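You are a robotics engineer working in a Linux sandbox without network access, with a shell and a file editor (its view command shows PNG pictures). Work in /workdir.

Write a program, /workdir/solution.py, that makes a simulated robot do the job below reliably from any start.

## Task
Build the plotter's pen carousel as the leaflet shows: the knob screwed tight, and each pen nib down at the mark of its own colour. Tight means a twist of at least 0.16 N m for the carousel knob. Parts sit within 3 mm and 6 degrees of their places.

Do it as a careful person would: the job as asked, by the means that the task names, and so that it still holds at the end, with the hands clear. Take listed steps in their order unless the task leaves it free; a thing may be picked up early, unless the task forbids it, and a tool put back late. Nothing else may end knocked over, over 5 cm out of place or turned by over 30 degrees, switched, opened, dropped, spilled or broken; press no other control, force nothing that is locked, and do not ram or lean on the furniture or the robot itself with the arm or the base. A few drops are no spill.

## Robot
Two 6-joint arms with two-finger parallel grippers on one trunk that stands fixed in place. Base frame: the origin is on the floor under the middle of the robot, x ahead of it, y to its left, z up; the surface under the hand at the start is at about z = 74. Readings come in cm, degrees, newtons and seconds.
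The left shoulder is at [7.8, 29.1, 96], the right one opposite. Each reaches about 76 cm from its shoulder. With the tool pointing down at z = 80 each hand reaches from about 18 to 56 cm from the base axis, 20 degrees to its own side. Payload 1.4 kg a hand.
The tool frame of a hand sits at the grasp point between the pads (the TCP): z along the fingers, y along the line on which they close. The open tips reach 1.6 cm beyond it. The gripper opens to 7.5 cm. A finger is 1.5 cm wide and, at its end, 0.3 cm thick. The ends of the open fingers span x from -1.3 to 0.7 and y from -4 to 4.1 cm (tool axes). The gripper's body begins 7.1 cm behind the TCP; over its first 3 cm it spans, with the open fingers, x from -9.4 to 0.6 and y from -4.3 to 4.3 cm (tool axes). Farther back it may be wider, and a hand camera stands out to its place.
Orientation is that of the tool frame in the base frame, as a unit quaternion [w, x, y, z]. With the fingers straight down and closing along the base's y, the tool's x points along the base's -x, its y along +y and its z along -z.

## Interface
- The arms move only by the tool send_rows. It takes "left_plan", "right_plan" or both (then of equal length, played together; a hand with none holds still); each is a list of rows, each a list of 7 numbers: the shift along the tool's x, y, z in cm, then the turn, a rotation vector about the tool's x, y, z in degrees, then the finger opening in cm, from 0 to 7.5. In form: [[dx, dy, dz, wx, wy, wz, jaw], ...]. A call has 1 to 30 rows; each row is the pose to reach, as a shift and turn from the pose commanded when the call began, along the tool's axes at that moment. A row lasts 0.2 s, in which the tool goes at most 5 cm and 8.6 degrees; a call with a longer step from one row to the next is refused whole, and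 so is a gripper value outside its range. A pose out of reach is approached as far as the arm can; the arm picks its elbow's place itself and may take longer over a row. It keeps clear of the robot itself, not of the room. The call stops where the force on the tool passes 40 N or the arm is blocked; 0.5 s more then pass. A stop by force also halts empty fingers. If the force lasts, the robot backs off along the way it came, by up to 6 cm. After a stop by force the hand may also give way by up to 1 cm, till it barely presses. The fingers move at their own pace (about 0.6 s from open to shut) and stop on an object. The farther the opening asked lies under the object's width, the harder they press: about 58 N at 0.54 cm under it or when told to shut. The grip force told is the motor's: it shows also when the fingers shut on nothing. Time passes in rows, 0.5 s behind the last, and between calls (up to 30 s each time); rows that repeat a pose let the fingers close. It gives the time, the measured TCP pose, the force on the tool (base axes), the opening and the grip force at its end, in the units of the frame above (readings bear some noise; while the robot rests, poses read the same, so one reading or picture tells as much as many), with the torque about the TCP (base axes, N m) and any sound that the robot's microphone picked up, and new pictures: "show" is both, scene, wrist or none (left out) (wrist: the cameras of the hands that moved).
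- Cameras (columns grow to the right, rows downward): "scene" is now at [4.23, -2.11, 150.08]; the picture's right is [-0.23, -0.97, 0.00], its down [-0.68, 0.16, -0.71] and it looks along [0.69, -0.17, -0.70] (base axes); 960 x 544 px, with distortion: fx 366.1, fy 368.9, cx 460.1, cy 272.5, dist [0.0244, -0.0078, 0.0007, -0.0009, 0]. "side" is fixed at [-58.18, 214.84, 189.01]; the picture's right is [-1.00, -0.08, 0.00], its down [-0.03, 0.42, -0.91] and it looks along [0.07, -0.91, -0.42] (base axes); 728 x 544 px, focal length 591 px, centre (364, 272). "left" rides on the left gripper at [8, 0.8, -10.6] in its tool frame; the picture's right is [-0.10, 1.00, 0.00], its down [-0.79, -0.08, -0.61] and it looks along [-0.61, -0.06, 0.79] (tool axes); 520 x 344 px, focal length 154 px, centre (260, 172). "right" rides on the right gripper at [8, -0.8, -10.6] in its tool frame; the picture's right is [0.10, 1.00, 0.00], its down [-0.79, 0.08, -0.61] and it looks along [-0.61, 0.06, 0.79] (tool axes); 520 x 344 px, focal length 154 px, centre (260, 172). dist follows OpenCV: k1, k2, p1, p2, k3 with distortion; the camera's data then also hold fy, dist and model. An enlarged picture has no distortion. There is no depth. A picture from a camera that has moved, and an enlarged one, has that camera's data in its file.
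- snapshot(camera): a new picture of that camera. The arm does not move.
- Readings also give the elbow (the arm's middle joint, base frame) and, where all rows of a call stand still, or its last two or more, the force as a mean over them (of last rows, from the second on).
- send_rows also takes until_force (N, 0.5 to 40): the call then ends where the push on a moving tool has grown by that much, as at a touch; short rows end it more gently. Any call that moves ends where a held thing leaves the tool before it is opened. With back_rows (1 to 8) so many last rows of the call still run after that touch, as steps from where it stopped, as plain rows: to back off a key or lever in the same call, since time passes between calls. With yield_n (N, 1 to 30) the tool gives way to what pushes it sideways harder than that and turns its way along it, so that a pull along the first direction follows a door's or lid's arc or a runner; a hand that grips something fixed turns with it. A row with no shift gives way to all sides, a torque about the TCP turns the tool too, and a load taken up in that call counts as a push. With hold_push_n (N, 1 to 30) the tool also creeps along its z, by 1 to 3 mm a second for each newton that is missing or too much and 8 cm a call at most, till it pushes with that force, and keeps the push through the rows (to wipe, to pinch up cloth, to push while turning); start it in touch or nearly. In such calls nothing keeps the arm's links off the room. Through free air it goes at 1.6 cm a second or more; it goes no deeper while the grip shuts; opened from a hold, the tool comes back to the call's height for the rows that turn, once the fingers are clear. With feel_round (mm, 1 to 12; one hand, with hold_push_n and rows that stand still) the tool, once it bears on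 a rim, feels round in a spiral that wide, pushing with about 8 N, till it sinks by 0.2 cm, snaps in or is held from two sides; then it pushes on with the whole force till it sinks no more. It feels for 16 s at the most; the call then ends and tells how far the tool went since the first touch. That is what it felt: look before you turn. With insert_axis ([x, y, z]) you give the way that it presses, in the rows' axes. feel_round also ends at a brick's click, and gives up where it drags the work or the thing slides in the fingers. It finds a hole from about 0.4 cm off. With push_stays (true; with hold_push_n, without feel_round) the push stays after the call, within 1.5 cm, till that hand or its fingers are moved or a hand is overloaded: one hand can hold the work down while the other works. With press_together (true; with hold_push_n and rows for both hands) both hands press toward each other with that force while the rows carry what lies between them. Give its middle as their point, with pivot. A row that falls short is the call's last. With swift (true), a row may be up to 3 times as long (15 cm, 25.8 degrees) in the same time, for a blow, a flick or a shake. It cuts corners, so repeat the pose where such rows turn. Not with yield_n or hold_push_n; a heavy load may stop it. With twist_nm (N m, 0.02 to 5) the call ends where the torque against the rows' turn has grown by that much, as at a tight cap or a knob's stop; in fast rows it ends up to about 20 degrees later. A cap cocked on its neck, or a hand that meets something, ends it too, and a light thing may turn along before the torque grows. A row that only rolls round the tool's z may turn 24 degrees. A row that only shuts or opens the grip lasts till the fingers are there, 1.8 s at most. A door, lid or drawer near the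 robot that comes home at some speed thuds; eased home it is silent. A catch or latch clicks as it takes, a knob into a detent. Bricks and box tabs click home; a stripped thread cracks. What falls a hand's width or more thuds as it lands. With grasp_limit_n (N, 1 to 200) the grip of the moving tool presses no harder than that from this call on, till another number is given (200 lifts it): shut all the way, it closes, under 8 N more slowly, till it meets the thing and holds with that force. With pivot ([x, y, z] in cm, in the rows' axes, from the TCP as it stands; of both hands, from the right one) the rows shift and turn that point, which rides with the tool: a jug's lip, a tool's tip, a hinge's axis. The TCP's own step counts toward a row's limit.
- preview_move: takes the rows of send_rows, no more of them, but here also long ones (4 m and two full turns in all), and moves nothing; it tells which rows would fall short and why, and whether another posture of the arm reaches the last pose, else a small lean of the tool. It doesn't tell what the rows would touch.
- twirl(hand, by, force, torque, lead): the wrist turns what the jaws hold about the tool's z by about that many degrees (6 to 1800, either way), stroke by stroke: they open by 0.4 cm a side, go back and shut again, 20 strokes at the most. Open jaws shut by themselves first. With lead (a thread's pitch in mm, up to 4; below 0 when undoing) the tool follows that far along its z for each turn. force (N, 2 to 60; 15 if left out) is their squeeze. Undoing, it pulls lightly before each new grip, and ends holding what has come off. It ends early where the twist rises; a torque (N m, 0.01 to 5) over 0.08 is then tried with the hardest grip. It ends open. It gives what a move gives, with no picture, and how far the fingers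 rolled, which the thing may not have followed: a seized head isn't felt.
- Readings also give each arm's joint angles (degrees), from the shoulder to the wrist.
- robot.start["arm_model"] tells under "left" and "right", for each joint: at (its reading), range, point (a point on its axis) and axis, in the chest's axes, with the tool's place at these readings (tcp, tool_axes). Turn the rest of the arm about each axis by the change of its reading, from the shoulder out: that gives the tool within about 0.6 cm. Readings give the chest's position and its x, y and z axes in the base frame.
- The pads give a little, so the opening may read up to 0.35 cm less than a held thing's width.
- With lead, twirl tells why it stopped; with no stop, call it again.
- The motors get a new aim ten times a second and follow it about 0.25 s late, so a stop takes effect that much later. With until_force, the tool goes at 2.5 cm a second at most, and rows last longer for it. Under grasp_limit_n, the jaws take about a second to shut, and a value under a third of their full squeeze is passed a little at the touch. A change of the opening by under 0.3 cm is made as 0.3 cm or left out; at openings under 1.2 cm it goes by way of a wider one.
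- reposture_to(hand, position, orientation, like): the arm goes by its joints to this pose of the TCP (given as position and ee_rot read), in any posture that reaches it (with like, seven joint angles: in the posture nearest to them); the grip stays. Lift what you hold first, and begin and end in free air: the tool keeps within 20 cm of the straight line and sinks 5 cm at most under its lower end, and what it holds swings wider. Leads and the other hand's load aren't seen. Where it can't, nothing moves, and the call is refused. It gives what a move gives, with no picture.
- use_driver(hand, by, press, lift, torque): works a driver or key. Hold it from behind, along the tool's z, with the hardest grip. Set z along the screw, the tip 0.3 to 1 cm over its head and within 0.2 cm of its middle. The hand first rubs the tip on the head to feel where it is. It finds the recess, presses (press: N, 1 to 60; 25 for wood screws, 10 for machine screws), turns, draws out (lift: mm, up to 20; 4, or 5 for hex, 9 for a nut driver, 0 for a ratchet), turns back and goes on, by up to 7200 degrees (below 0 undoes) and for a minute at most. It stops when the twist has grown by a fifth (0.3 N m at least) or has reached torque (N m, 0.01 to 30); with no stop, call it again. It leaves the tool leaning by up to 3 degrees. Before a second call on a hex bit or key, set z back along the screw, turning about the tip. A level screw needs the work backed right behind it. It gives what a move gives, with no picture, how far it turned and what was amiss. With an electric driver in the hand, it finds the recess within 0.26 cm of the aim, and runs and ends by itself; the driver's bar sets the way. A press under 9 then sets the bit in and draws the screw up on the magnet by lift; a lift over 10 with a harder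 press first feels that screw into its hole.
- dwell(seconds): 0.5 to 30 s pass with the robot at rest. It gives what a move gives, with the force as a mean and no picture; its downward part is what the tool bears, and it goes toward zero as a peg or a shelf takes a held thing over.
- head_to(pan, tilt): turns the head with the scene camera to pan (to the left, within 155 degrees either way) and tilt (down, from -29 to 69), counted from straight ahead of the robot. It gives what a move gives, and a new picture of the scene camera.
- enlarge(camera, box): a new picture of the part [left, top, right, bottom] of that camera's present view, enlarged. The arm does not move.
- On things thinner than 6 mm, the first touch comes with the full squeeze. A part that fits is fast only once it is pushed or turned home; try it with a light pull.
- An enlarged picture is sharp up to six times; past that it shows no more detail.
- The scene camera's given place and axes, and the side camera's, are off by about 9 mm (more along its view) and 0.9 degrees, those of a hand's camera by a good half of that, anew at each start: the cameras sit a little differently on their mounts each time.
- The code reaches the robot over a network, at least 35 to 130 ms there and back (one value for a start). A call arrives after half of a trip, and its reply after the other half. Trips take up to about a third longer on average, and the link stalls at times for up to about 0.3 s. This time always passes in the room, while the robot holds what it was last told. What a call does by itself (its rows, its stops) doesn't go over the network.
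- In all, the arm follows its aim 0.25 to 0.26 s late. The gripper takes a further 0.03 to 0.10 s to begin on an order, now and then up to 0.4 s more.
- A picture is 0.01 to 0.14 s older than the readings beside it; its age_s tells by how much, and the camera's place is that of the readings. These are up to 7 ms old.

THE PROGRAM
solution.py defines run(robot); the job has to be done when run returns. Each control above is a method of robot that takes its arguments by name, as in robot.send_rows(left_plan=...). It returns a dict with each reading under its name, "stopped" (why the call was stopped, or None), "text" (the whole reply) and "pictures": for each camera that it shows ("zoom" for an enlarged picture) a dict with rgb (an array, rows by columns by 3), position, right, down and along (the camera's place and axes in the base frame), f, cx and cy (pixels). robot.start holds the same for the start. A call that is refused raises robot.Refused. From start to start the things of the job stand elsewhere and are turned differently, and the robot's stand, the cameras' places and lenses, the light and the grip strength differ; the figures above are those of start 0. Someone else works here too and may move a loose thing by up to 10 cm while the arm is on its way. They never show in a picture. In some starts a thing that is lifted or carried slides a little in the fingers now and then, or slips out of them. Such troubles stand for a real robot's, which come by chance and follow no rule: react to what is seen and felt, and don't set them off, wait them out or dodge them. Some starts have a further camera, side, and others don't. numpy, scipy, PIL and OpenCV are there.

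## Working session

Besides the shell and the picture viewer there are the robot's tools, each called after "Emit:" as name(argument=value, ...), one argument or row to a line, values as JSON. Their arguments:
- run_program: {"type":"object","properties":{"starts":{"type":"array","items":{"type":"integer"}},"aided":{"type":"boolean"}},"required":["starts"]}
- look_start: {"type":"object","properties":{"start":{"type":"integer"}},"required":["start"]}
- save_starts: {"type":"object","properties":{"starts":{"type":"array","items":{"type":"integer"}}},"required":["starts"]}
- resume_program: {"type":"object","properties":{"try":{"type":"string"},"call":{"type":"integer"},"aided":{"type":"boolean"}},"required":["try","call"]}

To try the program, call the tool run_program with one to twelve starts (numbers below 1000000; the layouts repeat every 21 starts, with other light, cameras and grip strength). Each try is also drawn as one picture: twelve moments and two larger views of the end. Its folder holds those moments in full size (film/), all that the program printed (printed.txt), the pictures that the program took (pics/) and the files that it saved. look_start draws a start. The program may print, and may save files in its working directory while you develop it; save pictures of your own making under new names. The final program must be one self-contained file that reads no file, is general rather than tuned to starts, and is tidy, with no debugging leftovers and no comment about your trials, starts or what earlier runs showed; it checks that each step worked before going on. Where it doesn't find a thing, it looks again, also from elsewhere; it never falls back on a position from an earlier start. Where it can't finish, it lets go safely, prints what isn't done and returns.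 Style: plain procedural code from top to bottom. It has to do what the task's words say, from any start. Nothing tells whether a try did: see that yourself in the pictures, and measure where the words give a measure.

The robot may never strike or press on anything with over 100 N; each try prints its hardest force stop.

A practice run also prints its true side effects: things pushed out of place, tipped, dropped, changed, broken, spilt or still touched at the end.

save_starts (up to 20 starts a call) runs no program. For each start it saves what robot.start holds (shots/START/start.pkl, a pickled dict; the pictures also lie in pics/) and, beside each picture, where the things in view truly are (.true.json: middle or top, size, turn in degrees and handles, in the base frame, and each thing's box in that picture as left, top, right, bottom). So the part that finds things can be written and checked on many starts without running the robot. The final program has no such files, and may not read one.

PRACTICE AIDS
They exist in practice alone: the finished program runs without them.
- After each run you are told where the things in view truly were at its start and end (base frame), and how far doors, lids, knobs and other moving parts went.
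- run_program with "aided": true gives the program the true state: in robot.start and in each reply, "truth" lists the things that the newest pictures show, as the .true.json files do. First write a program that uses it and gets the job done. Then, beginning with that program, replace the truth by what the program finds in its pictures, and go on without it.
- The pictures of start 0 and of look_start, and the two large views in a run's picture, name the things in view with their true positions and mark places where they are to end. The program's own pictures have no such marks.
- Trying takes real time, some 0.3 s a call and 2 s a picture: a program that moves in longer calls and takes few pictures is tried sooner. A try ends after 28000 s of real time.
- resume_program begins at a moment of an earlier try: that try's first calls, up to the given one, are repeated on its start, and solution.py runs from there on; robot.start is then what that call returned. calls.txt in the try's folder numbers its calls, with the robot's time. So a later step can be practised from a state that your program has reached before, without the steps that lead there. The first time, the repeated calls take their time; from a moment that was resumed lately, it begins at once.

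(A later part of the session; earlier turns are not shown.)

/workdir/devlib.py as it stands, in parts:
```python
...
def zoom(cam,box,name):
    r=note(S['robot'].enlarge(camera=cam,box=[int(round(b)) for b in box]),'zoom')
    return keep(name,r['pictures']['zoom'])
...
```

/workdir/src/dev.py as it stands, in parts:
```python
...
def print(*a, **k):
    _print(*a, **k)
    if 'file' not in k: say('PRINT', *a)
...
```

```bash
cd /workdir && cat lg; ls runs | tail -15; ls runs/023_start37 runs/023_start37/film; ls runs/023_start37/pics | head -80 | tr '\n' ' '; cat src/dev.py
```

```text
#!/bin/bash
# lg run-glob start-pattern nlines [grep-filter]
f=$(ls -d /workdir/runs/$1*| head -1)/log.txt
sed -n "/$2/,\$p" $f | grep -E "${4:-.}" | head -${3:-60} | sed -E 's/ true \[[^]]*\]//; s/  */ /g; s/\[ /[/g; s/ \]/]/g; s/right joints allow[^|]*\| //; s/left joints allow[^|]*\| //' | cut -c1-${W:-190}
021_start2
021_start5
022_start19
023_start33
023_start34
023_start35
023_start36
023_start37
023_start38
023_start39
023_start40
023_start41
023_start43
023_start52
023_start55
runs/023_start37:
L001_base.jpg
L002_disc.jpg
L003_red.jpg
L004_black.jpg
L005_black.jpg
L006_yellow.jpg
L007_orange.jpg
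L008_blue.jpg
L009_green.jpg
L010_pink.jpg
L011_pink.jpg
L012_pink.jpg
L013_purple.jpg
L014_knob.jpg
L015_tube.jpg
L016_tube.jpg
L017_tube.jpg
L018_tube.jpg
L019_fingers.jpg
L020_base.jpg
L021_fingers.jpg
L022_base.jpg
L023_base.jpg
L024_base.jpg
L025_base.jpg
L026_base.jpg
L027_base.jpg
L028_tube.jpg
L029_tube.jpg
L030_tube.jpg
L031_tube.jpg
L032_tube.jpg
L033_tube.jpg
L034_tube.jpg
L035_tube.jpg
L036_base.jpg
L037_base.jpg
L038_base.jpg
L039_tube.jpg
L040_tube.jpg
L041_tube.jpg
L042_tube.jpg
L043_tube.jpg
L044_base.jpg
L045_base.jpg
L046_base.jpg
L047_tube.jpg
L048_tube.jpg
L049_tube.jpg
L050_tube.jpg
L051_tube.jpg
L052_tube.jpg
L053_tube.jpg
L054_tube.jpg
L055_tube.jpg
L056_tube.jpg
L057_tube.jpg
L058_tube.jpg
L059_tube.jpg
L060_tube.jpg
L061_tube.jpg
L062_tube.jpg
L063_base.jpg
L064_base.jpg
L065_tube.jpg
L066_tube.jpg
L067_tube.jpg
L068_tube.jpg
L069_tube.jpg
L070_base.jpg
L071_tube.jpg
L072_base.jpg
L073_tube.jpg
L074_base.jpg
L075_tube.jpg
L076_base.jpg
L077_tube.jpg
L078_base.jpg
L079_tube.jpg
L080_base.jpg
L081_tube.jpg
L082_base.jpg
L083_tube.jpg
L084_base.jpg
L085_tube.jpg
L086_disc.jpg
L087_disc.jpg
L088_disc.jpg
L089_disc.jpg
L090_base.jpg
L091_disc.jpg
L092_base.jpg
L093_disc.jpg
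L094_base.jpg
L095_disc.jpg
L096_base.jpg
L097_disc.jpg
L098_base.jpg
L099_disc.jpg
L100_knob.jpg
L101_knob.jpg
L102_knob.jpg
L103_knob.jpg
L104_knob.jpg
L105_knob.jpg
L106_knob.jpg
L107_knob.jpg
L108_knob.jpg
L109_base.jpg
L110_knob.jpg
L111_base.jpg
L112_knob.jpg
L113_base.jpg
L114_knob.jpg
L115_base.jpg
L116_knob.jpg
L117_base.jpg
L118_knob.jpg
L119_base.jpg
L120_knob.jpg
L121_base.jpg
L122_knob.jpg
L123_base.jpg
L124_knob.jpg
L125_base.jpg
L126_knob.jpg
L127_base.jpg
L128_knob.jpg
L129_base.jpg
L130_knob.jpg
L131_base.jpg
L132_knob.jpg
L133_base.jpg
L134_knob.jpg
L135_base.jpg
L136_knob.jpg
L137_base.jpg
L138_knob.jpg
L139_base.jpg
L140_knob.jpg
L141_red.jpg
L142_red.jpg
L143_red.jpg
L144_base.jpg
L145_red.jpg
L146_base.jpg
L147_red.jpg
L148_base.jpg
L149_red.jpg
L150_base.jpg
L151_red.jpg
L152_base.jpg
L153_red.jpg
L154_base.jpg
L155_red.jpg
L156_black.jpg
L157_black.jpg
L158_black.jpg
L159_black.jpg
L160_base.jpg
L161_black.jpg
L162_base.jpg
L163_black.jpg
L164_base.jpg
L165_black.jpg
L166_base.jpg
L167_black.jpg
L168_base.jpg
L169_black.jpg
L170_base.jpg
L171_black.jpg
L172_base.jpg
L173_black.jpg
L174_base.jpg
L175_black.jpg
L176_yellow.jpg
L177_yellow.jpg
L178_yellow.jpg
L179_base.jpg
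L180_yellow.jpg
L181_base.jpg
L182_yellow.jpg
L183_base.jpg
L184_yellow.jpg
L185_base.jpg
L186_yellow.jpg
L187_base.jpg
L188_yellow.jpg
L189_base.jpg
L190_yellow.jpg
L191_orange.jpg
L192_orange.jpg
L193_orange.jpg
L194_base.jpg
L195_orange.jpg
L196_base.jpg
L197_orange.jpg
L198_base.jpg
L199_orange.jpg
L200_base.jpg
L201_orange.jpg
L202_base.jpg
L203_orange.jpg
L204_base.jpg
L205_orange.jpg
L206_base.jpg
L207_orange.jpg
L208_base.jpg
L209_orange.jpg
L210_base.jpg
L211_orange.jpg
L212_blue.jpg
L213_blue.jpg
L214_blue.jpg
L215_base.jpg
L216_blue.jpg
L217_base.jpg
L218_blue.jpg
L219_base.jpg
L220_blue.jpg
L221_base.jpg
L222_blue.jpg
L223_base.jpg
L224_blue.jpg
L225_base.jpg
L226_blue.jpg
L227_blue.jpg
L228_base.jpg
L229_blue.jpg
L230_blue.jpg
L231_base.jpg
L232_blue.jpg
L233_blue.jpg
L234_green.jpg
L235_green.jpg
L236_green.jpg
L237_green.jpg
L238_green.jpg
L239_base.jpg
L240_green.jpg
L241_base.jpg
L242_green.jpg
L243_base.jpg
L244_green.jpg
L245_base.jpg
L246_green.jpg
L247_base.jpg
L248_green.jpg
L249_base.jpg
L250_green.jpg
L251_base.jpg
L252_green.jpg
L253_base.jpg
L254_green.jpg
L255_base.jpg
L256_green.jpg
L257_pink.jpg
L258_pink.jpg
L259_pink.jpg
L260_base.jpg
L261_pink.jpg
L262_base.jpg
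L263_pink.jpg
L264_base.jpg
L265_pink.jpg
L266_base.jpg
L267_pink.jpg
L268_base.jpg
L269_pink.jpg
L270_base.jpg
L271_pink.jpg
L272_purple.jpg
L273_purple.jpg
L274_purple.jpg
L275_base.jpg
L276_purple.jpg
L277_purple.jpg
L278_base.jpg
L279_purple.jpg
L280_base.jpg
L281_purple.jpg
L282_base.jpg
L283_purple.jpg
L284_base.jpg
L285_purple.jpg
L286_purple.jpg
L287_base.jpg
L288_purple.jpg
L289_base.jpg
L290_red.jpg
L291_black.jpg
L292_yellow.jpg
L293_yellow.jpg
L294_orange.jpg
L295_blue.jpg
L296_green.jpg
L297_green.jpg
L298_pink.jpg
L299_purple.jpg
L300_purple.jpg
calls.txt
film
film.png
fits.pkl
log.txt
pics
printed.txt
solution.py

runs/023_start37/film:
00_0s.png
01_39s.png
02_93s.png
03_129s.png
04_192s.png
05_254s.png
06_401s.png
07_563s.png
08_726s.png
09_849s.png
10_1047s.png
11_1163s.png
000_left.json 000_left.png 000_right.json 000_right.png 000_scene.json 000_scene.png 000_side.json 000_side.png 004_scene.json 004_scene.png 005_zoom.json 005_zoom.png 006_zoom.json 006_zoom.png 007_zoom.json 007_zoom.png 008_zoom.json 008_zoom.png 009_zoom.json 009_zoom.png 010_zoom.json 010_zoom.png 011_zoom.json 011_zoom.png 012_zoom.json 012_zoom.png 016_zoom.json 016_zoom.png 018_zoom.json 018_zoom.png 023_zoom.json 023_zoom.png 025_zoom.json 025_zoom.png 029_zoom.json 029_zoom.png 031_zoom.json 031_zoom.png 041_zoom.json 041_zoom.png 045_zoom.json 045_zoom.png 051_zoom.json 051_zoom.png 056_zoom.json 056_zoom.png 061_zoom.json 061_zoom.png 063_zoom.json 063_zoom.png 070_zoom.json 070_zoom.png 071_zoom.json 071_zoom.png 082_scene.json 082_scene.png 083_zoom.json 083_zoom.png 084_zoom.json 084_zoom.png 087_zoom.json 087_zoom.png 092_zoom.json 092_zoom.png 093_zoom.json 093_zoom.png 097_scene.json 097_scene.png 098_zoom.json 098_zoom.png 099_zoom.json 099_zoom.png 103_zoom.json 103_zoom.png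 107_zoom.json 107_zoom.png 119_scene.json 119_scene.png 120_zoom.json 120_zoom.png 
# ======================= development harness (not part of the final program)
import pickle, time, traceback
from PIL import Image
np.set_printoptions(precision=2, suppress=True, linewidth=200)
DEV = dict(n=0, pics=[], truth={}, calls=0)
TN = {'base': 'carousel base', 'disc': 'guide disc', 'tube': 'spacer tube', 'knob': 'carousel knob'}
def say(*a):
    __import__('builtins').print(*a, file=open('log.txt', 'a'))
_call = call
def call(control, **a):
    before = {h: read_pose(h) for h in HANDS}
    r = _call(control, **a); DEV['calls'] += 1
    for t in r.get('truth') or []: DEV['truth'][t['name']] = t
    if control not in ('enlarge', 'head_to', 'snapshot'):
        for h in HANDS:
            if h + '_plan' in a or a.get('hand') == h:
                rows = a.get(h + '_plan'); T = tool_pose(h); e = ''
                if rows:
                    g = before[h] @ pose(turn(rows[-1][3:6]), rows[-1][:3])
                    e = f"n{len(rows)} d{g[:3,3]-before[h][:3,3]} err{read_pose(h)[:3,3]-g[:3,3]} {gap(g,read_pose(h))[1]:.1f}"
                say(f"  #{DEV['calls']} {r['clock']:.0f}s {h[0]}", T[:3, 3].round(1), e, 'F', np.round(r[h + '_wrist_force']), 'Tz', r[h + '_wrist_torque'][2], 'jaw', r[h + '_opening'], round(r[h + '_gripper_force']),
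                    {k: v for k, v in a.items() if not k.endswith('_plan')} or '', r['stopped'] or '')
                if r['stopped'] or control != 'send_rows' or 'hold_push_n' in a or 'sound' in r['text'].lower() or 'hear' in r['text'].lower():
                    say('    TEXT', ' | '.join(l for l in r['text'].split('\n') if not l.startswith(('left_', 'right_', 'chest', 'head p', 'clock')))[:500])
    return r
_prepare = prepare
def prepare(shot, view):
    p = _prepare(shot, view); p['raw'] = {k: shot[k] for k in ('rgb', 'f', 'cx', 'cy')}; return p
_locate = locate
def locate(picture, sc, names, guesses, reach, slack):
    return record(picture, sc, names, *_locate(picture, sc, names, guesses, reach, slack), f"g{len(guesses)}")
_polish = polish
def polish(picture, sc, names, ch, score):
    ch2, score2 = _polish(picture, sc, names, ch, score)
    return record(picture, sc, names, ch2, score2, 'polished') if score2 > score else (ch, score)
def record(picture, sc, names, ch, score, tag):
    DEV['n'] += 1
    new = moved(sc, names, ch); n = names[0]; m = middle(n, new[n])
    t = DEV['truth'].get(TN.get(n, n + ' carousel pen'))
    say(f"  L{DEV['n']} {n} {score:.2f} {tag} at", m, 'moved', m - middle(n, sc[n]), turn_vector(ch[:3, :3]).round(1), f"tilt {between(new[n][:3,2],UP):.1f}",
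        f"true {t['centre']} y{t['yaw']} t{t['tilt']}" if t else '')
    im = picture['raw']['rgb'].copy()
    pts, px, nr = visible_edges(picture, new, names)
    if len(pts) > 3:
        off, w = nearest_edges(picture, px, nr, 1)
        for p, o, ww in zip(px, off, w): cv2.circle(im, (int((p[0]-.5)*16), int((p[1]-.5)*16)), 14, (0, 255, 0) if abs(o) < 1 and ww > .3 else (255, 0, 0), -1, cv2.LINE_AA, 4)
    Image.fromarray(im).save(f"L{DEV['n']:03d}_{n}.jpg", quality=80)
    if im.shape[1] < 600:
        DEV['pics'].append(dict(id=DEV['n'], png=cv2.imencode('.jpg', picture['raw']['rgb'], [1, 96])[1], shot={k: picture['raw'][k] for k in ('f', 'cx', 'cy')}, view=picture['view'], free=cv2.imencode('.png', picture['free'])[1], before=dict(sc), scene=new, names=names, score=score,
                                seated=list(seated), held=[a['held'] for a in arms.values()], tools={h: tool_pose(h) for h in HANDS}))
    return ch, score
def traced(name):
    f = globals()[name]
    def g(*a, **k):
        say(f"{name}", *[x for x in a if isinstance(x, (str, int, float))]); r = f(*a, **k)
        if name == 'plan_grasp':
            T = grasp_pose(a[0], *r[1]); say('   ->', r[0], r[1][1], 'pitch', round(between(T[:3, 2], -UP)), 'heading', round(bearing(T[:3, 1]) - 90), 'outward', round(outward(r[0], T[:3, 3])), 'lean', round(lean_of(inv(T) @ scene[a[0]])), 'room', round(room_for(r[0], T, wide(a[0], r[1][1]), [a[0]]), 1))
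        if name in ('view_carousel', 'line_up'): say('   -> sag', round(arms[a[0]]['sag'], 2), 'head', state['head error'][:2, 3], 'twist', turn_vector(arms[a[0]]['twist']))
        if name == 'search' and len(a[1]) == 1: say('   => found', not r, middle(a[1][0], scene[a[1][0]]) if a[1][0] in scene else '', round(between(scene[a[1][0]][:3, 2], UP)) if a[1][0] in scene else '', (DEV['truth'].get(TN.get(a[1][0], a[1][0] + ' carousel pen')) or {}).get('centre'))
        if name == 'take': H = arms[r]['hold']; say('   -> grip point', apply(H, (0, 0, shape_of(a[0])['grip'])), 'lean', round(lean_of(H), 1), 'side', round(np.degrees(H[1, 2]), 1))
        return r
    globals()[name] = g
for _n in 'survey calibrate_camera view_carousel plan_grasp take set_down insert line_up lower let_go stage tighten find_again do_step check_pens clear_away search'.split(): traced(_n)
_misfit = look_again
def look_again(hand, name):
    r = _misfit(hand, name); say('    misfit', name, np.array(r)); return r
_print = print
def print(*a, **k):
    _print(*a, **k)
    if 'file' not in k: say('PRINT', *a)
_run = run
def run(robot):
    t0 = time.time()
    try: _run(robot)
    except Exception as e:
        say(traceback.format_exc()); print('EXC', repr(e)[:200])
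    say('clock', readings['clock'], 'real', round(time.time() - t0), 'cpu', round(time.process_time()))
    pickle.dump(DEV['pics'], open('fits.pkl', 'wb'))
```

```bash
cd /workdir && grep -n "looking again" runs/023_start37/printed.txt; sed -n 1,400p runs/023_start37/printed.txt | cut -c1-190 | awk '/tube: /{c++} c>=1' | head -70
```

```text
1:tube: the right hand did not get there: stopped in row 29 (right hand): the held thing left the tool; the commanded pose is now the measured one; looking again
2:tube: the right hand did not get there: stopped in row 2 (right hand): the force on the tool passed its limit at 46 N (the readings are from after the stop); the commanded pose is now the measured one; looking again
3:tube: the tube is not where it was; looking again
tube: the right hand did not get there: stopped in row 29 (right hand): the held thing left the tool; the commanded pose is now the measured one; looking again
tube: the right hand did not get there: stopped in row 2 (right hand): the force on the tool passed its limit at 46 N (the readings are from after the stop); the commanded pose is now the me
tube: the tube is not where it was; looking again
The carousel is built.
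```

```bash
cd /workdir && W=230 ./lg 023_start37 'L039_tube\|L39 ' 90
```

```text
 L39 tube 0.22 g5 at [37.09 -5.39 76.63] moved [1.86 0.92 -0.17] [1.3 -0.3 -0.] tilt 1.3 
 L40 tube 0.26 polished at [37.57 -4.99 75.95] moved [2.35 1.32 -0.85] [2.4 2.3 0.] tilt 3.3 
survey
 #75 144s r [31.8 -9.4 90.9] n3 d[-0. -0. 2.] err[0. 0.11 -0.22] 0.2 F [1. 1. -0.] Tz -0.02 jaw 7.45 0 
 #76 149s r [22. -54. 100.4] n20 d[-9.8 -44.62 9.14] err[0.04 -0.02 0.43] 0.4 F [1. -1. 0.] Tz -0.01 jaw 7.45 0 
search scene
 L41 tube 0.53 g41 at [42.02 -27.33 74.36] moved [1.8 -1.97 -1.54] [-50.5 -74.4 2.9] tilt 90.0 
 => found True [41.04 -26.72 76.19] 90 None
insert tube
take tube
plan_grasp tube
 -> right square pitch 20 heading -32 outward 5 lean 70 room 2.2
 #80 157s r [41.7 -27.1 84.] n17 d[19.68 26.87 -16.4] err[-0.01 0.03 0.01] 0.2 F [-2. 0. 1.] Tz 0.03 jaw 7.45 0 
 #81 158s r [41.6 -27.1 83.1] n2 d[0.01 -0.03 -1.01] err[-0.07 0.05 0.09] 0.2 F [-0. 1. -0.] Tz 0.01 jaw 7.45 0 
 L42 tube 0.53 g7 at [41.59 -26.4 76.08] moved [0.55 0.32 -0.12] [0.1 0.2 0.6] tilt 90.3 
 #83 161s r [42.2 -27. 80.] n3 d[0.63 0.27 -3.4] err[-0.09 -0.13 0.29] 0.5 F [-2. -0. 4.] Tz -0.05 jaw 6.16 0 {'until_force': 20} 
 #84 162s r [42.3 -26.9 80.] n2 d[0.09 0.13 -0.29] err[-0. -0.04 0.27] 0.8 F [-2. -1. 7.] Tz -0.17 jaw 6.16 0 {'until_force': 20} 
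 #85 163s r [42.2 -26.9 79.9] n2 d[0. 0.04 -0.27] err[-0.08 -0.08 0.14] 0.6 F [-2. -1. 11.] Tz -0.2 jaw 6.16 0 {'until_force': 20} 
 L43 tube 0.57 g1 at [41.6 -26.31 75.91] moved [0.01 0.09 -0.17] [0.2 0.4 0.1] tilt 90.8 
 #87 165s r [42.3 -26.9 79.8] n2 d[0.09 0.17 -0.52] err[-0.01 -0.15 0.41] 0.5 F [-4. -1. 19.] Tz -0.25 jaw 6.16 0 
 #88 166s r [42.2 -26.9 79.6] n2 d[0.01 0.15 -0.41] err[-0.14 -0.13 0.27] 0.6 F [-2. -2. 23.] Tz -0.38 jaw 6.12 0 
 #89 167s r [42.2 -26.8 79.6] n2 d[0.14 0.13 -0.27] err[-0.1 -0.05 0.22] 0.8 F [-3. -3. 26.] Tz -0.46 jaw 6.12 0 
 #90 168s r [42. -26.9 79.9] n3 d[0.1 0.05 -2.82] err[-0.32 -0.2 3.12] 1.9 F [-1. -0. 13.] Tz -0.02 jaw 6.16 0 {'until_force': 20} stopped in row 2 (right hand): the force on the tool passed its limit at 46 N (the readings are fro
 TEXT stops so far: 1, the hardest at 46 N | stopped in row 2 (right hand): the force on the tool passed its limit at 46 N (the readings are from after the stop); the commanded pose is now the measured one
PRINT tube: the right hand did not get there: stopped in row 2 (right hand): the force on the tool passed its limit at 46 N (the readings are from after the stop); the commanded pose is now the measured one; looking again
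find_again tube
 #91 169s l [21.9 54. 99.8] n3 d[0. 0. 0.] err[-0.01 0.01 0.] 0.0 F [-0. 1. 0.] Tz 0.0 jaw 7.49 0 
 #92 171s r [42. -27. 80.1] n3 d[0. 0. 0.] err[-0.01 -0.07 0.21] 0.5 F [-1. -1. 3.] Tz -0.01 jaw 7.49 0 
 #93 173s r [41.9 -26.9 81.9] n5 d[-0. 0. 3.] err[-0.08 0.12 -1.19] 0.8 F [1. -0. -1.] Tz 0.0 jaw 7.49 0 
survey
 #94 174s r [42. -26.8 83.8] n2 d[-0. 0. 2.] err[0.08 0.04 -0.02] 0.1 F [2. -0. -0.] Tz -0.04 jaw 7.49 0 
 #95 178s r [22.2 -54.1 100.1] n17 d[-20. -27.15 16.16] err[0.18 -0.07 0.07] 0.6 F [-0. -0. 0.] Tz 0.01 jaw 7.49 0 
search scene
 L44 base 0.81 g6 at [36.04 -6.62 76.36] moved [-0.12 -1.86 -1.76] [0.4 -0.2 42.] tilt 0.4 
 => found True [35.44 -6.54 77.67] 0 None
view_carousel left
 #99 186s l [33. -3.4 89.1] n25 d[11. -57.43 -10.85] err[0.1 0.02 0.15] 0.2 F [-0. 1. -1.] Tz 0.01 jaw 7.49 0 
 L45 base 0.76 g7 at [34.88 -6.89 77.64] moved [-0.57 -0.35 -0.04] [-0. 0.1 0.1] tilt 0.1 
 -> sag 0.54 head [0.04 -1.21] twist [-0.01 1.53 -1.42]
view_carousel right
 #101 192s l [21.9 54. 99.7] n25 d[-11.03 57.41 10.87] err[-0.06 0.03 -0.34] 0.4 F [1. 0. -0.] Tz -0.01 jaw 7.49 0 
 #102 196s r [31.6 -9.6 88.7] n20 d[9.59 44.67 -11.07] err[-0.12 -0.2 -0.27] 0.4 F [-1. -1. -0.] Tz 0.05 jaw 7.49 0 
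 L46 base 0.82 g7 at [35.14 -6.18 77.65] moved [0.25 0.71 0.02] [0. -0.1 0.2] tilt 0.1 
 -> sag -0.11 head [0.04 -1.21] twist [0.84 -1.4 -0.83]
 L47 tube 0.20 g5 at [37.01 -5.25 76.63] moved [1.88 0.95 -0.17] [1.9 1.6 0.] tilt 2.5 
 L48 tube 0.32 polished at [37.29 -5.06 76.36] moved [2.16 1.14 -0.44] [-5.3 10.9 -1.] tilt 12.1 
survey
 #105 203s r [21.9 -54. 99.8] n20 d[-9.64 -44.41 11.28] err[-0.06 0. -0.24] 0.2 F [-0. 1. -0.] Tz -0.01 jaw 7.49 0 
search scene
 L49 tube 0.53 g41 at [42.01 -27.36 74.36] moved [1.8 -2. -1.54] [-50.5 -74.5 2.9] tilt 90.0 
 => found True [41.04 -26.75 76.19] 90 None
insert tube
take tube
plan_grasp tube
 -> right square pitch 5 heading -32 outward 5 lean 95 room 3.3
 #109 210s r [41.5 -26.9 84.4] n14 d[19.45 27.03 -15.67] err[0.15 0.1 0.32] 0.4 F [-1. 0. 0.] Tz 0.02 jaw 7.49 0 
 #110 212s r [41.4 -27. 83.1] n2 d[-0.15 -0.1 -1.32] err[-0.03 -0.04 -0.03] 0.1 F [0. 1. 1.] Tz -0.03 jaw 7.49 0 
 L50 tube 0.60 g7 at [41.73 -26.63 75.71] moved [0.69 0.12 -0.48] [0.1 0.1 0.] tilt 90.2 
 L51 tube 0.62 polished at [41.73 -26.63 75.71] moved [0.69 0.12 -0.48] [2.5 -1.5 -0.] tilt 90.2 
 #112 215s r [42. -26.7 79.4] n3 d[0.73 0.16 -3.66] err[-0.1 0.16 0.05] 0.2 F [-1. 0. 0.] Tz 0.03 jaw 6.16 0 {'until_force': 20} 
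 #113 216s r [42.1 -26.8 79.4] n2 d[0.1 -0.16 -0.05] err[0.05 0.05 -0.03] 0.3 F [-1. -0. 0.] Tz 0.02 jaw 6.16 0 {'until_force': 20} 
 L52 tube 0.63 g1 at [41.81 -26.61 75.72] moved [0.08 0.02 0.01] [0. 0. -0.2] tilt 90.2 
 #115 217s r [42.1 -26.9 79.2] n2 d[0.02 -0.03 -0.16] err[-0.04 -0.03 -0.01] 0.2 F [0. -0. 0.] Tz -0.02 jaw 6.16 0 
 #116 219s r [42.2 -26.9 76.7] n3 d[0.04 0.03 -2.59] err[0.02 -0.04 0.07] 0.3 F [1. 0. 0.] Tz -0.01 jaw 6.16 0 {'until_force': 20} 
 #117 222s r [42.1 -26.9 76.6] n3 d[0. 0. 0.] err[-0.08 0.01 -0.06] 0.4 F [0. -1. -0.] Tz 0.0 jaw 3.51 28 {'grasp_limit_n': 30} 
 #118 223s r [42.2 -26.9 78.5] n4 d[0. 0. 2.] err[0.08 -0.04 -0.1] 0.1 F [0. 1. -2.] Tz 0.01 jaw 3.51 28 
 L53 tube 0.61 g3 at [41.83 -26.68 77.65] moved [-0.03 0.02 0.04] [-0. -0.1 0.1] tilt 90.2 
 L54 tube 0.63 polished at [41.82 -26.68 77.65] moved [-0.03 0.02 0.04] [2.4 -1.6 0.1] tilt 90.2 
 -> grip point [-0. 0. 0.87] lean 95.0 side -0.1
stage right
set_down right
 #120 227s r [42.2 -27. 79.6] n2 d[-0. 0. 1.] err[0.05 -0.05 0.04] 0.1 F [0. 0. -1.] Tz 0.0 jaw 3.51 28 
 #121 230s r [35.4 -24.8 79.5] n13 d[-6.86 2.17 -0.04] err[-0.01 -0.03 -0.01] 0.6 F [0. 0. -1.] Tz 0.0 jaw 3.51 28 
 #122 231s r [35.3 -24.8 78.7] n2 d[0.01 0.03 -0.84] err[-0.04 -0.04 0.03] 0.4 F [-1. 0. 0.] Tz -0.01 jaw 3.51 28 
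 L55 tube 0.63 g3 at [34.96 -25.04 77.83] moved [0. 0. -0.] [-0. 0. 0.] tilt 90.2 
 #124 233s r [35.4 -24.8 77.7] n2 d[0.04 0.03 -1.03] err[0.04 -0.05 0.07] 0.4 F [-0. 0. 0.] Tz -0.04 jaw 3.51 28 {'until_force': 20} 
 #125 234s r [35.4 -24.8 76.6] n8 d[-0.04 0.05 -1.87] err[0.03 0.04 0.73] 0.1 F [1. -0. 1.] Tz 0.01 jaw 3.51 28 {'until_force': 8} stopped in row 6 (right hand): the force on the tool changed by as much as was asked; the commanded
 TEXT stops so far: 1, the hardest at 46 N | stopped in row 6 (right hand): the force on the tool changed by as much as was asked; the commanded pose now lies on the row's line, as far along as the tool got
let_go right
 #126 236s r [35.4 -24.7 76.6] n3 d[0. 0. 0.] err[0.05 0.06 0.01] 0.2 F [-1. -1. 0.] Tz -0.02 jaw 4.8 0 
 #127 237s r [35.4 -24.6 80.] n4 d[0. 0. 3.5] err[-0.02 0.05 -0.12] 0.2 F [-0. -0. -0.] Tz 0.0 jaw 4.8 0 
take tube
plan_grasp tube
 -> right square pitch 30 heading 30 outward 10 lean 60 room 5.3
 #128 240s r [35.3 -24.7 84.] n3 d[0. -0. 4.] err[-0.11 -0.05 0.01] 0.1 F [-0. 0. -2.] Tz 0.03 jaw 4.8 0 
 #129 243s r [35.4 -24.5 84.1] n14 d[0.09 0.09 -0.01] err[0.04 0.07 0.15] 0.8 F [-1. -0. 1.] Tz 0.01 jaw 7.49 0 
 #130 245s r [35.8 -24.5 82.6] n3 d[0.38 0.01 -1.56] err[-0.06 0.01 0.01] 0.3 F [-1. -1. 0.] Tz 0.02 jaw 7.49 0 
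 L56 tube 0.49 g7 at [34.96 -25.2 76.2] moved [-0.04 -0.2 0.4] [-0.7 1.2 0.2] tilt 91.4 
 L57 tube 0.52 polished at [34.96 -25.2 76.2] moved [-0.04 -0.2 0.4] [-4. -1. 0.2] tilt 91.1 
 #132 248s r [35.7 -24.6 79.8] n3 d[0.02 -0.2 -2.82] err[-0.08 0.07 0.05] 0.4 F [-0. -0. 0.] Tz -0.01 jaw 6.2 0 {'until_force': 20} 
```

```bash
cd /workdir && python3 - <<'E'
from PIL import Image
import glob
d='runs/023_start37/'
fs=[d+'L042_tube.jpg',d+'L043_tube.jpg',d+'L052_tube.jpg']+[d+'film/04_192s.png']
ims=[Image.open(f).convert('RGB') for f in fs]
print([i.size for i in ims])
W=Image.new('RGB',(1500,1000))
for k,i in enumerate(ims):
    i=i.resize((750,int(750*i.size[1]/i.size[0])))
    W.paste(i,((k%2)*750,(k//2)*500))
W.save('pics/a.png')
E
sed -n 1,140p src/a_geometry.py
```

```text
[(520, 344), (520, 344), (520, 344), (640, 400)]
"""Builds the pen carousel: base, spacer tube, guide disc, knob, eight pens.

Every part is located by fitting its known outline to the edges in a picture.
The head camera finds the parts; the hand cameras guide each grasp and each
insertion, because the arms' own readings are too coarse for that.
Lengths are in cm, angles in degrees, poses are 4 x 4 matrices.
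"""
from contextlib import suppress
from itertools import product

import cv2
import numpy as np
from numpy.linalg import inv, norm
from scipy.spatial.transform import Rotation

TABLE = 74.0
AREA = np.array([(24, -72, 76), (75, -72, 76), (75, 38, 76), (24, 38, 76)], float)   # where parts are sought
UP = np.array([0.0, 0.0, 1.0])
HANDS = ("left", "right")
SIDE = {"left": 1, "right": -1}
KNOB_TORQUE = .24   # N m; tight is 0.16
TOUCH = 20          # N; ends a move among the parts
TRIES = 8           # for each step

# The marks on the base, anticlockwise from above, and the leaflet's pen order.
MARKS = ("black", "red", "orange", "yellow", "green", "blue", "purple", "pink")
PENS = ("red", "black", "yellow", "orange", "blue", "green", "pink", "purple")
STEPS = ("base", "tube", "disc", "knob") + PENS
TINT = {"red": (1, .26, .26), "orange": (1, .52, .17), "yellow": (1, .84, .24),
        "green": (.49, 1, .55), "blue": (.3, .54, 1), "purple": (.73, .49, 1),
        "pink": (1, .63, .76)}


# ---------------------------------------------------------------- geometry

def turn(vector):
    return Rotation.from_rotvec(np.asarray(vector, float), degrees=True).as_matrix()


def turn_vector(rotation):
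    return Rotation.from_matrix(rotation).as_rotvec(degrees=True)


def spin(angle):
    return turn([0, 0, angle])


def swing(source, target):
    """The smallest rotation that takes one unit vector to another."""
    axis = np.cross(source, target)
    return turn(axis / (norm(axis) + 1e-12) * between(source, target))


def between(a, b):
    return np.degrees(np.arctan2(norm(np.cross(a, b)), np.dot(a, b)))


def bearing(vector):
    return np.degrees(np.arctan2(vector[1], vector[0]))


def polar(radius, angle):
    return radius * np.array([np.cos(np.radians(angle)), np.sin(np.radians(angle))])


def pose(rotation=np.eye(3), position=(0, 0, 0)):
    result = np.eye(4)
    result[:3, :3], result[:3, 3] = rotation, position
    return result


def shift(vector):
    return pose(position=vector)


def rise(height):
    return shift([0, 0, height])


def about(rotation, point):
    return pose(rotation, point - rotation @ point)


def apply(transform, points):
    return np.asarray(points, float) @ transform[:3, :3].T + transform[:3, 3]


def blend(start, end, share):
    vector = turn_vector(start[:3, :3].T @ end[:3, :3])
    return pose(start[:3, :3] @ turn(share * vector),
                start[:3, 3] + share * (end[:3, 3] - start[:3, 3]))


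def gap(start, end):
    """Distance and angle between two poses."""
    return norm(end[:3, 3] - start[:3, 3]), norm(turn_vector(start[:3, :3].T @ end[:3, :3]))


# ------------------------------------------------------------------ shapes
# A shape has edges (points with their directions), round walls and bevelled rims
# that show only in outline, and upright prisms (solids less holes) that hide things.

def ring(radius, z, at=(0, 0), start=0, end=360):
    count = max(5, int((end - start) / 360 * (8 + 14 * radius)))
    angle = np.radians(start + (end - start) * (np.arange(count) + .5) / count)
    cos, sin, zero = np.cos(angle), np.sin(angle), np.zeros(count)
    return np.stack([at[0] + radius * cos, at[1] + radius * sin, z + zero, -sin, cos, zero], 1)


def line(start, end, density=3):
    way = np.subtract(end, start)
    count = max(3, int(norm(way) * density))
    points = start + way * (np.arange(count)[:, None] + .5) / count
    return np.hstack([points, np.tile(way / norm(way), (count, 1))])


def square(half, z, density=3):
    corners = [(half, half, z), (-half, half, z), (-half, -half, z), (half, -half, z)]
    return np.vstack([line(corners[i - 1], corners[i], density) for i in range(4)])


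def flutes(z):
    corners = [(*polar(1.577 if i % 2 else 1.68, 15 * i), z) for i in range(24)]
    return np.vstack([line(corners[i - 1], corners[i]) for i in range(24)])


def rod(radius, low, high, at=(0, 0)):
    return (*at, radius, 0, low, high)


def block(half_x, half_y, low, high, at=(0, 0)):
    return (*at, half_x, half_y, low, high)


def shape(solids, holes=(), edges=(), walls=(), bevels=(), grip=0.0, width=0.0):
    solids = np.array(solids, float)
    outline = []
    for x, y, half_x, half_y, low, high in solids:
        if half_y:
            rim = [(a * half_x, b * half_y) for a in (-1, 1) for b in (-1, 1)]
```

View /workdir/pics/a.png

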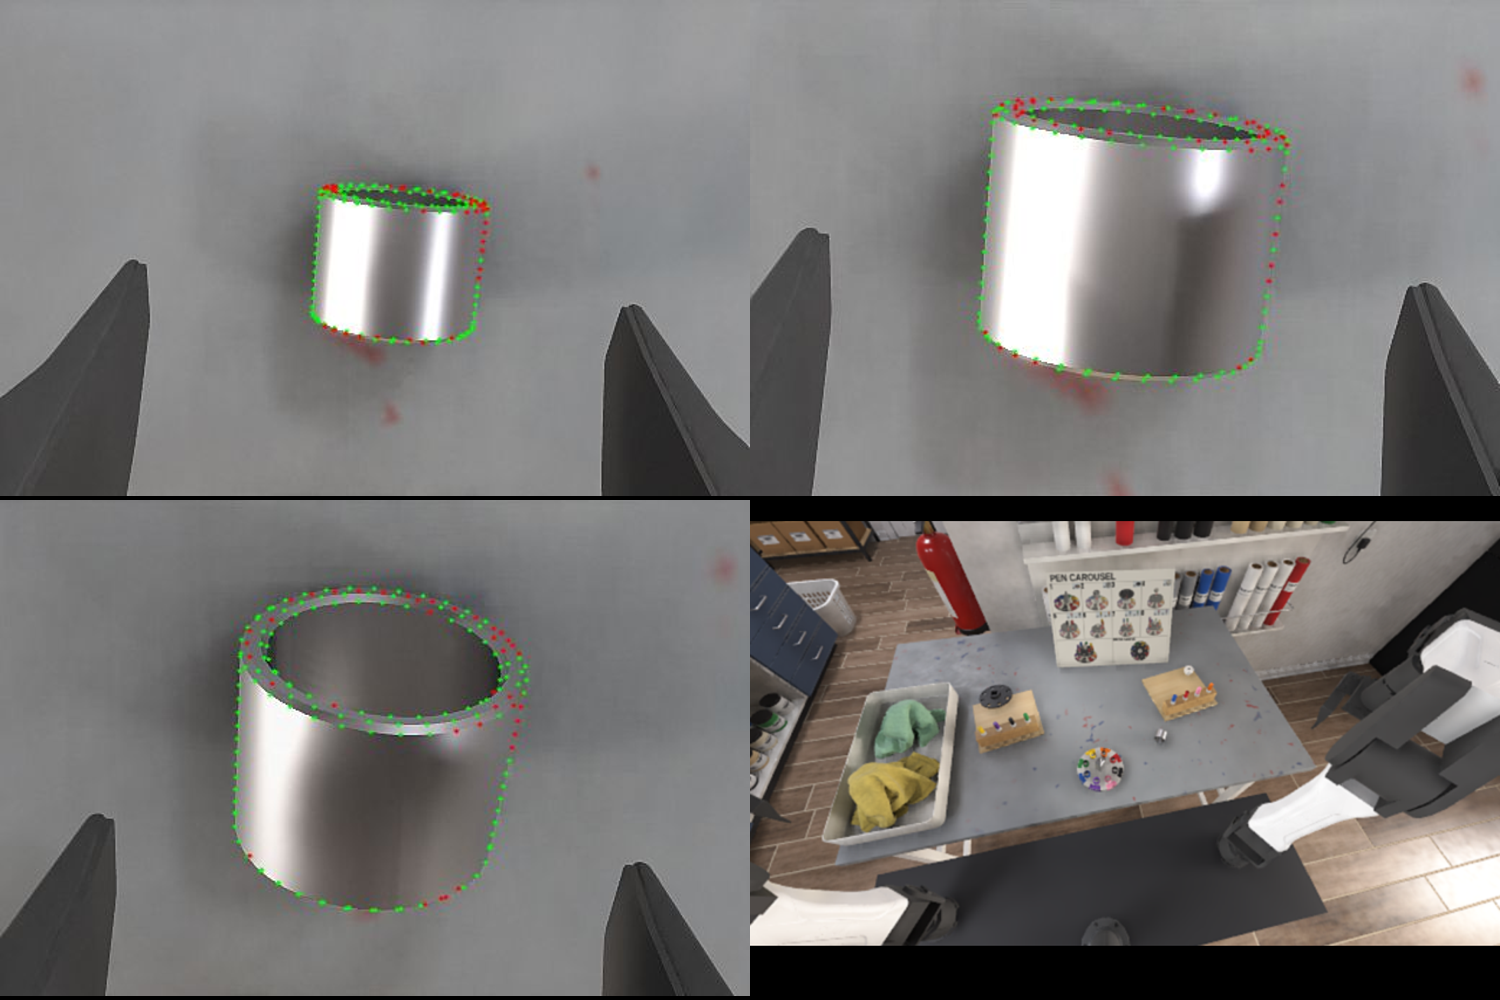

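```bash
cd /workdir && sed -n 80,95p runs/023_start37/calls.txt | cut -c1-200; cp solution.py old/final_v7.py; cat > solution.py <<'E'
import numpy as np
def run(robot):
    for k, v in robot.start.items():
        if k not in ('pictures', 'arm_model', 'text', 'truth'): print(k, v)
    r = robot.dwell(seconds=.5)
    print(r['right_wrist_force'], r['right_wrist_torque'], r['right_joint angles'])
    r = robot.snapshot(camera='scene')
    r = robot.enlarge(camera='scene', box=[450, 100, 900, 400])
    try:
        r = robot.snapshot(camera='side')
        r = robot.enlarge(camera='side', box=[200, 150, 500, 375])
    except Exception as e: print(e)
    r = robot.snapshot(camera='right')
E
```

```text
80 157.0 s send_rows
81 158.0 s send_rows
82 158.1 s enlarge
83 161.1 s send_rows
84 162.0 s send_rows
85 163.0 s send_rows
86 163.1 s enlarge
87 164.6 s send_rows
88 165.6 s send_rows
89 166.6 s send_rows
90 168.0 s send_rows
91 169.2 s send_rows
92 171.0 s send_rows
93 172.6 s send_rows
94 173.6 s send_rows
95 177.6 s send_rows
```

Emit:
resume_program(
  try="023_start37",
  call=89,
)

```text
start 37: the program ran to its end; ended at 168 s after 6 calls; force stops 0; side effects: pc blue is still touched; picture: runs/024_start37/film.png
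truly, at the start (base frame, cm): carousel base middle [57.1, -14.3, 77.6], turned -55.0 degrees; spacer tube middle [68.8, -38.1, 76.0], turned 159.0 degrees; guide disc middle [68.5, 24.3, 75.6], turned 175.0 degrees; black carousel pen middle [52.4, 17.5, 79.2], turned -81.0 degrees; red carousel pen middle [51.9, -37.3, 79.2], turned -80.0 degrees; orange carousel pen middle [53.3, -46.0, 79.2], turned -80.0 degrees; yellow carousel pen middle [51.0, 26.2, 79.2], turned -81.0 degrees; green carousel pen middle [53.1, 13.1, 79.2], turned -81.0 degrees; blue carousel pen middle [51.1, -33.0, 79.2], turned -80.0 degrees; purple carousel pen middle [51.7, 21.8, 79.2], turned -81.0 degrees; pink carousel pen middle [52.6, -41.6, 79.2], turned -80.0 degrees; carousel knob middle [65.8, -44.4, 76.0], turned -5.0 degrees; carousel disc board middle [58.4, 20.6, 76.6], turned -81.0 degrees; small yellow t-shirt middle [39.7, 50.8, 77.5], its own corners (two of the hem, then the upper outer ends) [[31.9, 50.1, 74.5], [39.1, 51.1, 74.5], [44.8, 40.7, 74.5], [34.3, 58.3, 74.5]], the middle of its top edge [48.2, 48.4, 74.9], 21% lying open; shirt tote middle [50.2, 49.5, 77.0], turned -90.0 degrees
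truly, at the end (base frame, cm): carousel base middle [35.0, -6.1, 77.6], turned -48.0 degrees; spacer tube middle [41.8, -26.4, 75.7], turned -122.0 degrees; guide disc middle [68.5, 24.3, 75.6], turned 175.0 degrees; black carousel pen middle [52.4, 17.5, 79.2], turned -81.0 degrees; red carousel pen middle [51.9, -37.3, 79.2], turned -81.0 degrees; orange carousel pen middle [53.3, -46.0, 79.2], turned -81.0 degrees; yellow carousel pen middle [51.0, 26.2, 79.2], turned -81.0 degrees; green carousel pen middle [53.1, 13.1, 79.2], turned -81.0 degrees; blue carousel pen middle [51.2, -32.9, 79.2], turned -80.0 degrees; purple carousel pen middle [51.7, 21.8, 79.2], turned -81.0 degrees; pink carousel pen middle [52.6, -41.6, 79.2], turned -81.0 degrees; carousel knob middle [65.9, -44.4, 76.0], turned -5.0 degrees; carousel knob board middle [58.6, -38.4, 76.6], turned -81.0 degrees; small yellow t-shirt middle [39.7, 50.8, 77.5], its own corners (two of the hem, then the upper outer ends) [[31.9, 50.1, 74.5], [39.1, 51.1, 74.5], [44.8, 40.7, 74.5], [34.3, 58.3, 74.5]], the middle of its top edge [48.2, 48.4, 74.9], 21% lying open; shirt tote middle [50.2, 49.5, 77.0], turned -90.0 degrees; pen carousel leaflet middle [85.4, -19.8, 87.3], turned -97.0 degrees
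stopped None
clock 166.6
left_position [21.95, 54.0, 100.38]
left_ee_rot [0.087, -0.447, 0.889, 0.048]
left_wrist_force [0.0, -1.2, -0.4]
left_wrist_torque [0.01, -0.01, 0.04]
left_opening 7.49
left_gripper_force 0.0
left_joint angles [-56.1, 2.7, 0.0, 95.5, 70.3, 89.8, -2.6]
left_elbow [7.8, 32.7, 122.39]
right_position [42.17, -26.78, 79.43]
right_ee_rot [-0.18, 0.281, 0.941, 0.05]
right_wrist_force [-4.4, -3.6, 26.2]
right_wrist_torque [-1.45, -2.56, -0.49]
right_opening 6.12
right_gripper_force 0.0
right_joint angles [-2.9, 56.9, 0.0, 70.5, 71.5, 79.7, 28.5]
right_elbow [30.09, -31.19, 110.4]
right joints allow a turn about the tool's z of [90.0, -150.0]
chest position [-0.06, 0.03, 96.01]
chest axes [[1.0, 0.0, 0.0005], [0.0, 1.0, -0.0002], [-0.0005, 0.0002, 1.0]]
head pan, tilt [-12.0, 58.9]
[-3.8, -2.7, 26.2] [-1.52, -2.55, -0.5] [-2.9, 56.9, 0.0, 70.5, 71.5, 79.7, 28.5]
```

```bash
cd /workdir && cp old/final_v7.py solution.py && ls runs/024_start37/pics | tail -14 && python3 - <<'E'
from PIL import Image
import glob
fs=sorted(glob.glob('runs/024_start37/pics/*zoom.png'))[-2:]
print(fs)
W=Image.new('RGB',(1700,560))
x=0
for f in fs:
    i=Image.open(f).convert('RGB'); W.paste(i,(x,0)); x+=i.size[0]
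W.save('pics/a.png')
E
sed -n 140,280p src/a_geometry.py
```

```text
114_scene.json
114_scene.png
115_zoom.json
115_zoom.png
116_side.json
116_side.png
117_zoom.json
117_zoom.png
118_right.json
118_right.png
['runs/024_start37/pics/115_zoom.png', 'runs/024_start37/pics/117_zoom.png']
            rim = [(a * half_x, b * half_y) for a in (-1, 1) for b in (-1, 1)]
        else:
            rim = [polar(half_x, angle) for angle in range(0, 360, 30)]
        outline += [(x + a, y + b, z) for a, b in rim for z in (low, high)]
    return {"solids": solids, "holes": np.array(holes, float).reshape(-1, 6),
            "edges": np.vstack([np.zeros((0, 6)), *edges]), "walls": walls, "bevels": bevels,
            "hull": np.array(outline), "middle": np.array([0, 0, solids[:, 5].max() / 2]),
            "grip": grip, "width": width}


def mark_angle(colour):
    return -67.5 + 45 * MARKS.index(colour)


def base_edges():
    edges = [square(1, 1.4), square(1, 5.56), ring(.305, 7.28)]
    edges += [line((x, y, 1.4), (x, y, 5.56)) for x in (-1, 1) for y in (-1, 1)]
    for colour, cup in zip(MARKS, CUPS):
        ends = mark_angle(colour) - 14.4, mark_angle(colour) + 14.4
        edges += [ring(.943, 2.48, cup), ring(.646, 2.48, cup), ring(.943, 1.4, cup)]
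        edges += [ring(radius, z, (0, 0), *ends)
                  for radius, z in ((5.5, 1.4), (6.67, 1.4), (6.8, 1.265), (6.8, .155))]
        edges += [line((*polar(5.5, end), 1.4), (*polar(6.67, end), 1.4)) for end in ends]
    return edges


def finger_edges():
    """The outline of the two open fingertips, in the tool's frame."""
    inner = np.array([(.55, 3.75, 1.55), (-.55, 3.75, 1.55), (-1.49, 3.75, .56), (-2.55, 3.75, -.9)])
    pairs = [*zip(inner, inner[1:]), (np.array([.55, 4.02, 1.55]), np.array([.57, 4.34, -.4]))]
    return [line(a * (1, side, 1), b * (1, side, 1), 7) for a, b in pairs for side in (-1, 1)]


CUPS = [polar(4.4, mark_angle(colour)) for colour in MARKS]
CAP = [(0, 0, z) for z in np.linspace(4.7, 6, 6)]   # points within a pen's coloured cap
SHAPES = {
    "base": shape(
        [rod(6.8, 0, 1.4), block(1, 1, 1.4, 5.7), rod(.385, 5.7, 7.25)]
        + [rod(.943, 1.4, 2.48, cup) for cup in CUPS],
        edges=base_edges(),
        walls=[(cup, .943, 1.4, .943, 2.48) for cup in CUPS] + [((0, 0), .385, 6.1, .385, 7.1)],
        grip=4.4, width=2.0),
    "tube": shape(
        [rod(1.8, .08, 2.72), rod(1.7, 0, 2.8)], [rod(1.5, 0, 2.8)],
        [ring(radius, z) for radius, depth in ((1.8, .08), (1.72, 0), (1.55, 0), (1.474, .08))
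         for z in (depth, 2.8 - depth)],
        [((0, 0), 1.8, .1, 1.8, 2.7)], grip=1.9, width=3.6),
    "disc": shape(
        [rod(5.5, 0, .6), rod(1.8, .6, 1.8)],
        [block(1.025, 1.025, 0, 1.8)] + [rod(.66, 0, .6, cup) for cup in CUPS],
        [ring(5.5, .6), ring(5.5, 0), ring(1.8, 1.8), ring(1.8, .6), square(1.025, 1.8, 6)]
        + [ring(.66, z, cup) for cup in CUPS for z in (0, .6)],
        [((0, 0), 1.8, .6, 1.8, 1.8)], grip=1.65, width=3.6),
    "knob": shape(
        [rod(1.035, .09, 1.1), rod(.94, 0, .1), rod(1.58, 1.15, 2.32), rod(1.5, 1.07, 2.4)],
        [rod(.43, 0, 2.4), rod(.49, -.1, .1), rod(.49, 2.3, 2.5)],
        [ring(1.5, 2.4), ring(.514, 2.4), ring(.433, 2.31), ring(1.54, 1.07), ring(1.035, .99),
         ring(.945, 0), ring(.514, 0), ring(.433, .08)],
        [((0, 0), 1.65, 1.2, 1.65, 2.25), ((0, 0), 1.035, .1, 1.035, .95)],
        [(flutes(2.31), 1), (flutes(1.17), -1), (ring(1.035, .08), -1)], grip=1.9, width=3.1),
    "pen": shape(
        [rod(.2, 0, .8), rod(.582, .8, 4.23), rod(.61, 4.23, 6.55), rod(.83, 3.33, 3.64)], (),
        [ring(.54, 6.6), ring(.61, 4.23), ring(.83, 3.64), ring(.83, 3.33), ring(.582, .8)],
        [((0, 0), .61, 4.3, .61, 6.45), ((0, 0), .582, 3.7, .582, 4.1), ((0, 0), .582, .9, .582, 3.2)],
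        [(ring(.61, 6.55), 1)], grip=5.6, width=1.2),
    "fingers": shape([rod(.1, 0, .1)], edges=finger_edges()),
    "rack": shape([block(2, 9.3, .8, 5.2), block(9.5, 10, 0, .8, (6.5, 0))]),
}


def shape_of(name):
    return SHAPES["pen" if name in PENS else name.split()[-1]]


def flanks(wall, eye):
    """The two lines along which a round wall turns away from the eye."""
    at, radius_low, low, radius_high, high = wall
    toward = eye[:2] - at
    radius = radius_low + (radius_high - radius_low) * (eye[2] - low) / (high - low)
    spread = np.degrees(np.arccos(np.clip(radius / (norm(toward) + 1e-9), -1, 1)))
    return [line((*(at + polar(radius_low, angle)), low), (*(at + polar(radius_high, angle)), high), 5)
            for angle in (bearing(toward) - spread, bearing(toward) + spread)]


def in_outline(bevel, eye):
    """The points of a rim at which either its wall or its bevel, but not both, faces the eye."""
    rim, upward = bevel
    toward = eye - rim[:, :3]
    facing = (toward[:, :2] * rim[:, :2]).sum(1) / norm(rim[:, :2], axis=1)
    return rim[(facing > 0) != (facing + upward * toward[:, 2] > 0)]


def passage(prisms, points, eye, grow):
    """Where the lines from the points (0) to the eye (1) enter and leave each prism."""
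    way = (eye - points + 1e-9)[:, None]
    start = points[:, None, :2] - prisms[:, :2]
    half = prisms[:, 2:4] + grow
    levels = (prisms[:, 4:] + (-grow, grow) - points[:, None, 2:]) / way[..., 2:]
    a, b = (way[..., :2] ** 2).sum(2), (start * way[..., :2]).sum(2)
    root = np.sqrt(np.maximum(b * b - a * ((start ** 2).sum(2) - half[:, 0] ** 2), 0))
    faces = np.stack([(-half - start) / way[..., :2], (half - start) / way[..., :2]])
    is_round = prisms[:, 3] == 0
    enter = np.where(is_round, (-b - root) / a, faces.min(0).max(2))
    leave = np.where(is_round, (-b + root) / a, faces.max(0).min(2))
    return np.maximum(enter, levels.min(2)).clip(0), np.minimum(leave, levels.max(2)).clip(None, 1)


def hidden_by(name, place, points, eye, grow):
    """Which of the points the named thing hides from the eye."""
    local = inv(place)
    points, eye, form = apply(local, points), apply(local, eye), shape_of(name)
    enter, leave = passage(form["solids"], points, eye, grow)
    hole_enter, hole_leave = passage(form["holes"], points, eye, .03)
    through = (hole_enter[:, None] <= enter[..., None]) & (hole_leave[:, None] >= leave[..., None])
    return ((leave > enter) & ~through.any(2)).any(1)


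def share_seen(scene, name, points, eye, grow=0.0):
    """What share of some points on the named thing the other things leave open to the eye."""
    hidden = [hidden_by(other, place, points, eye, grow) for other, place in scene.items() if other != name]
    return 1 - np.any(hidden, 0).mean()


def distance_to(name, place, points, grow=0.0):
    """Distance from each point to the named thing, grown sideways."""
    solids = shape_of(name)["solids"]
    local = apply(inv(place), points)[..., None, :]
    across = np.abs(local[..., :2] - solids[:, :2])
    flat = np.where(solids[:, 3] == 0, norm(across, axis=-1) - solids[:, 2],
                    norm((across - solids[:, 2:4]).clip(0), axis=-1))
    above = np.maximum(solids[:, 4] - local[..., 2], local[..., 2] - solids[:, 5]).clip(0)
    return np.hypot((flat - grow).clip(0), above).min(-1)


def middle(name, place):
    return apply(place, shape_of(name)["middle"])


def hull(name, place):
    return apply(place, shape_of(name)["hull"])
```

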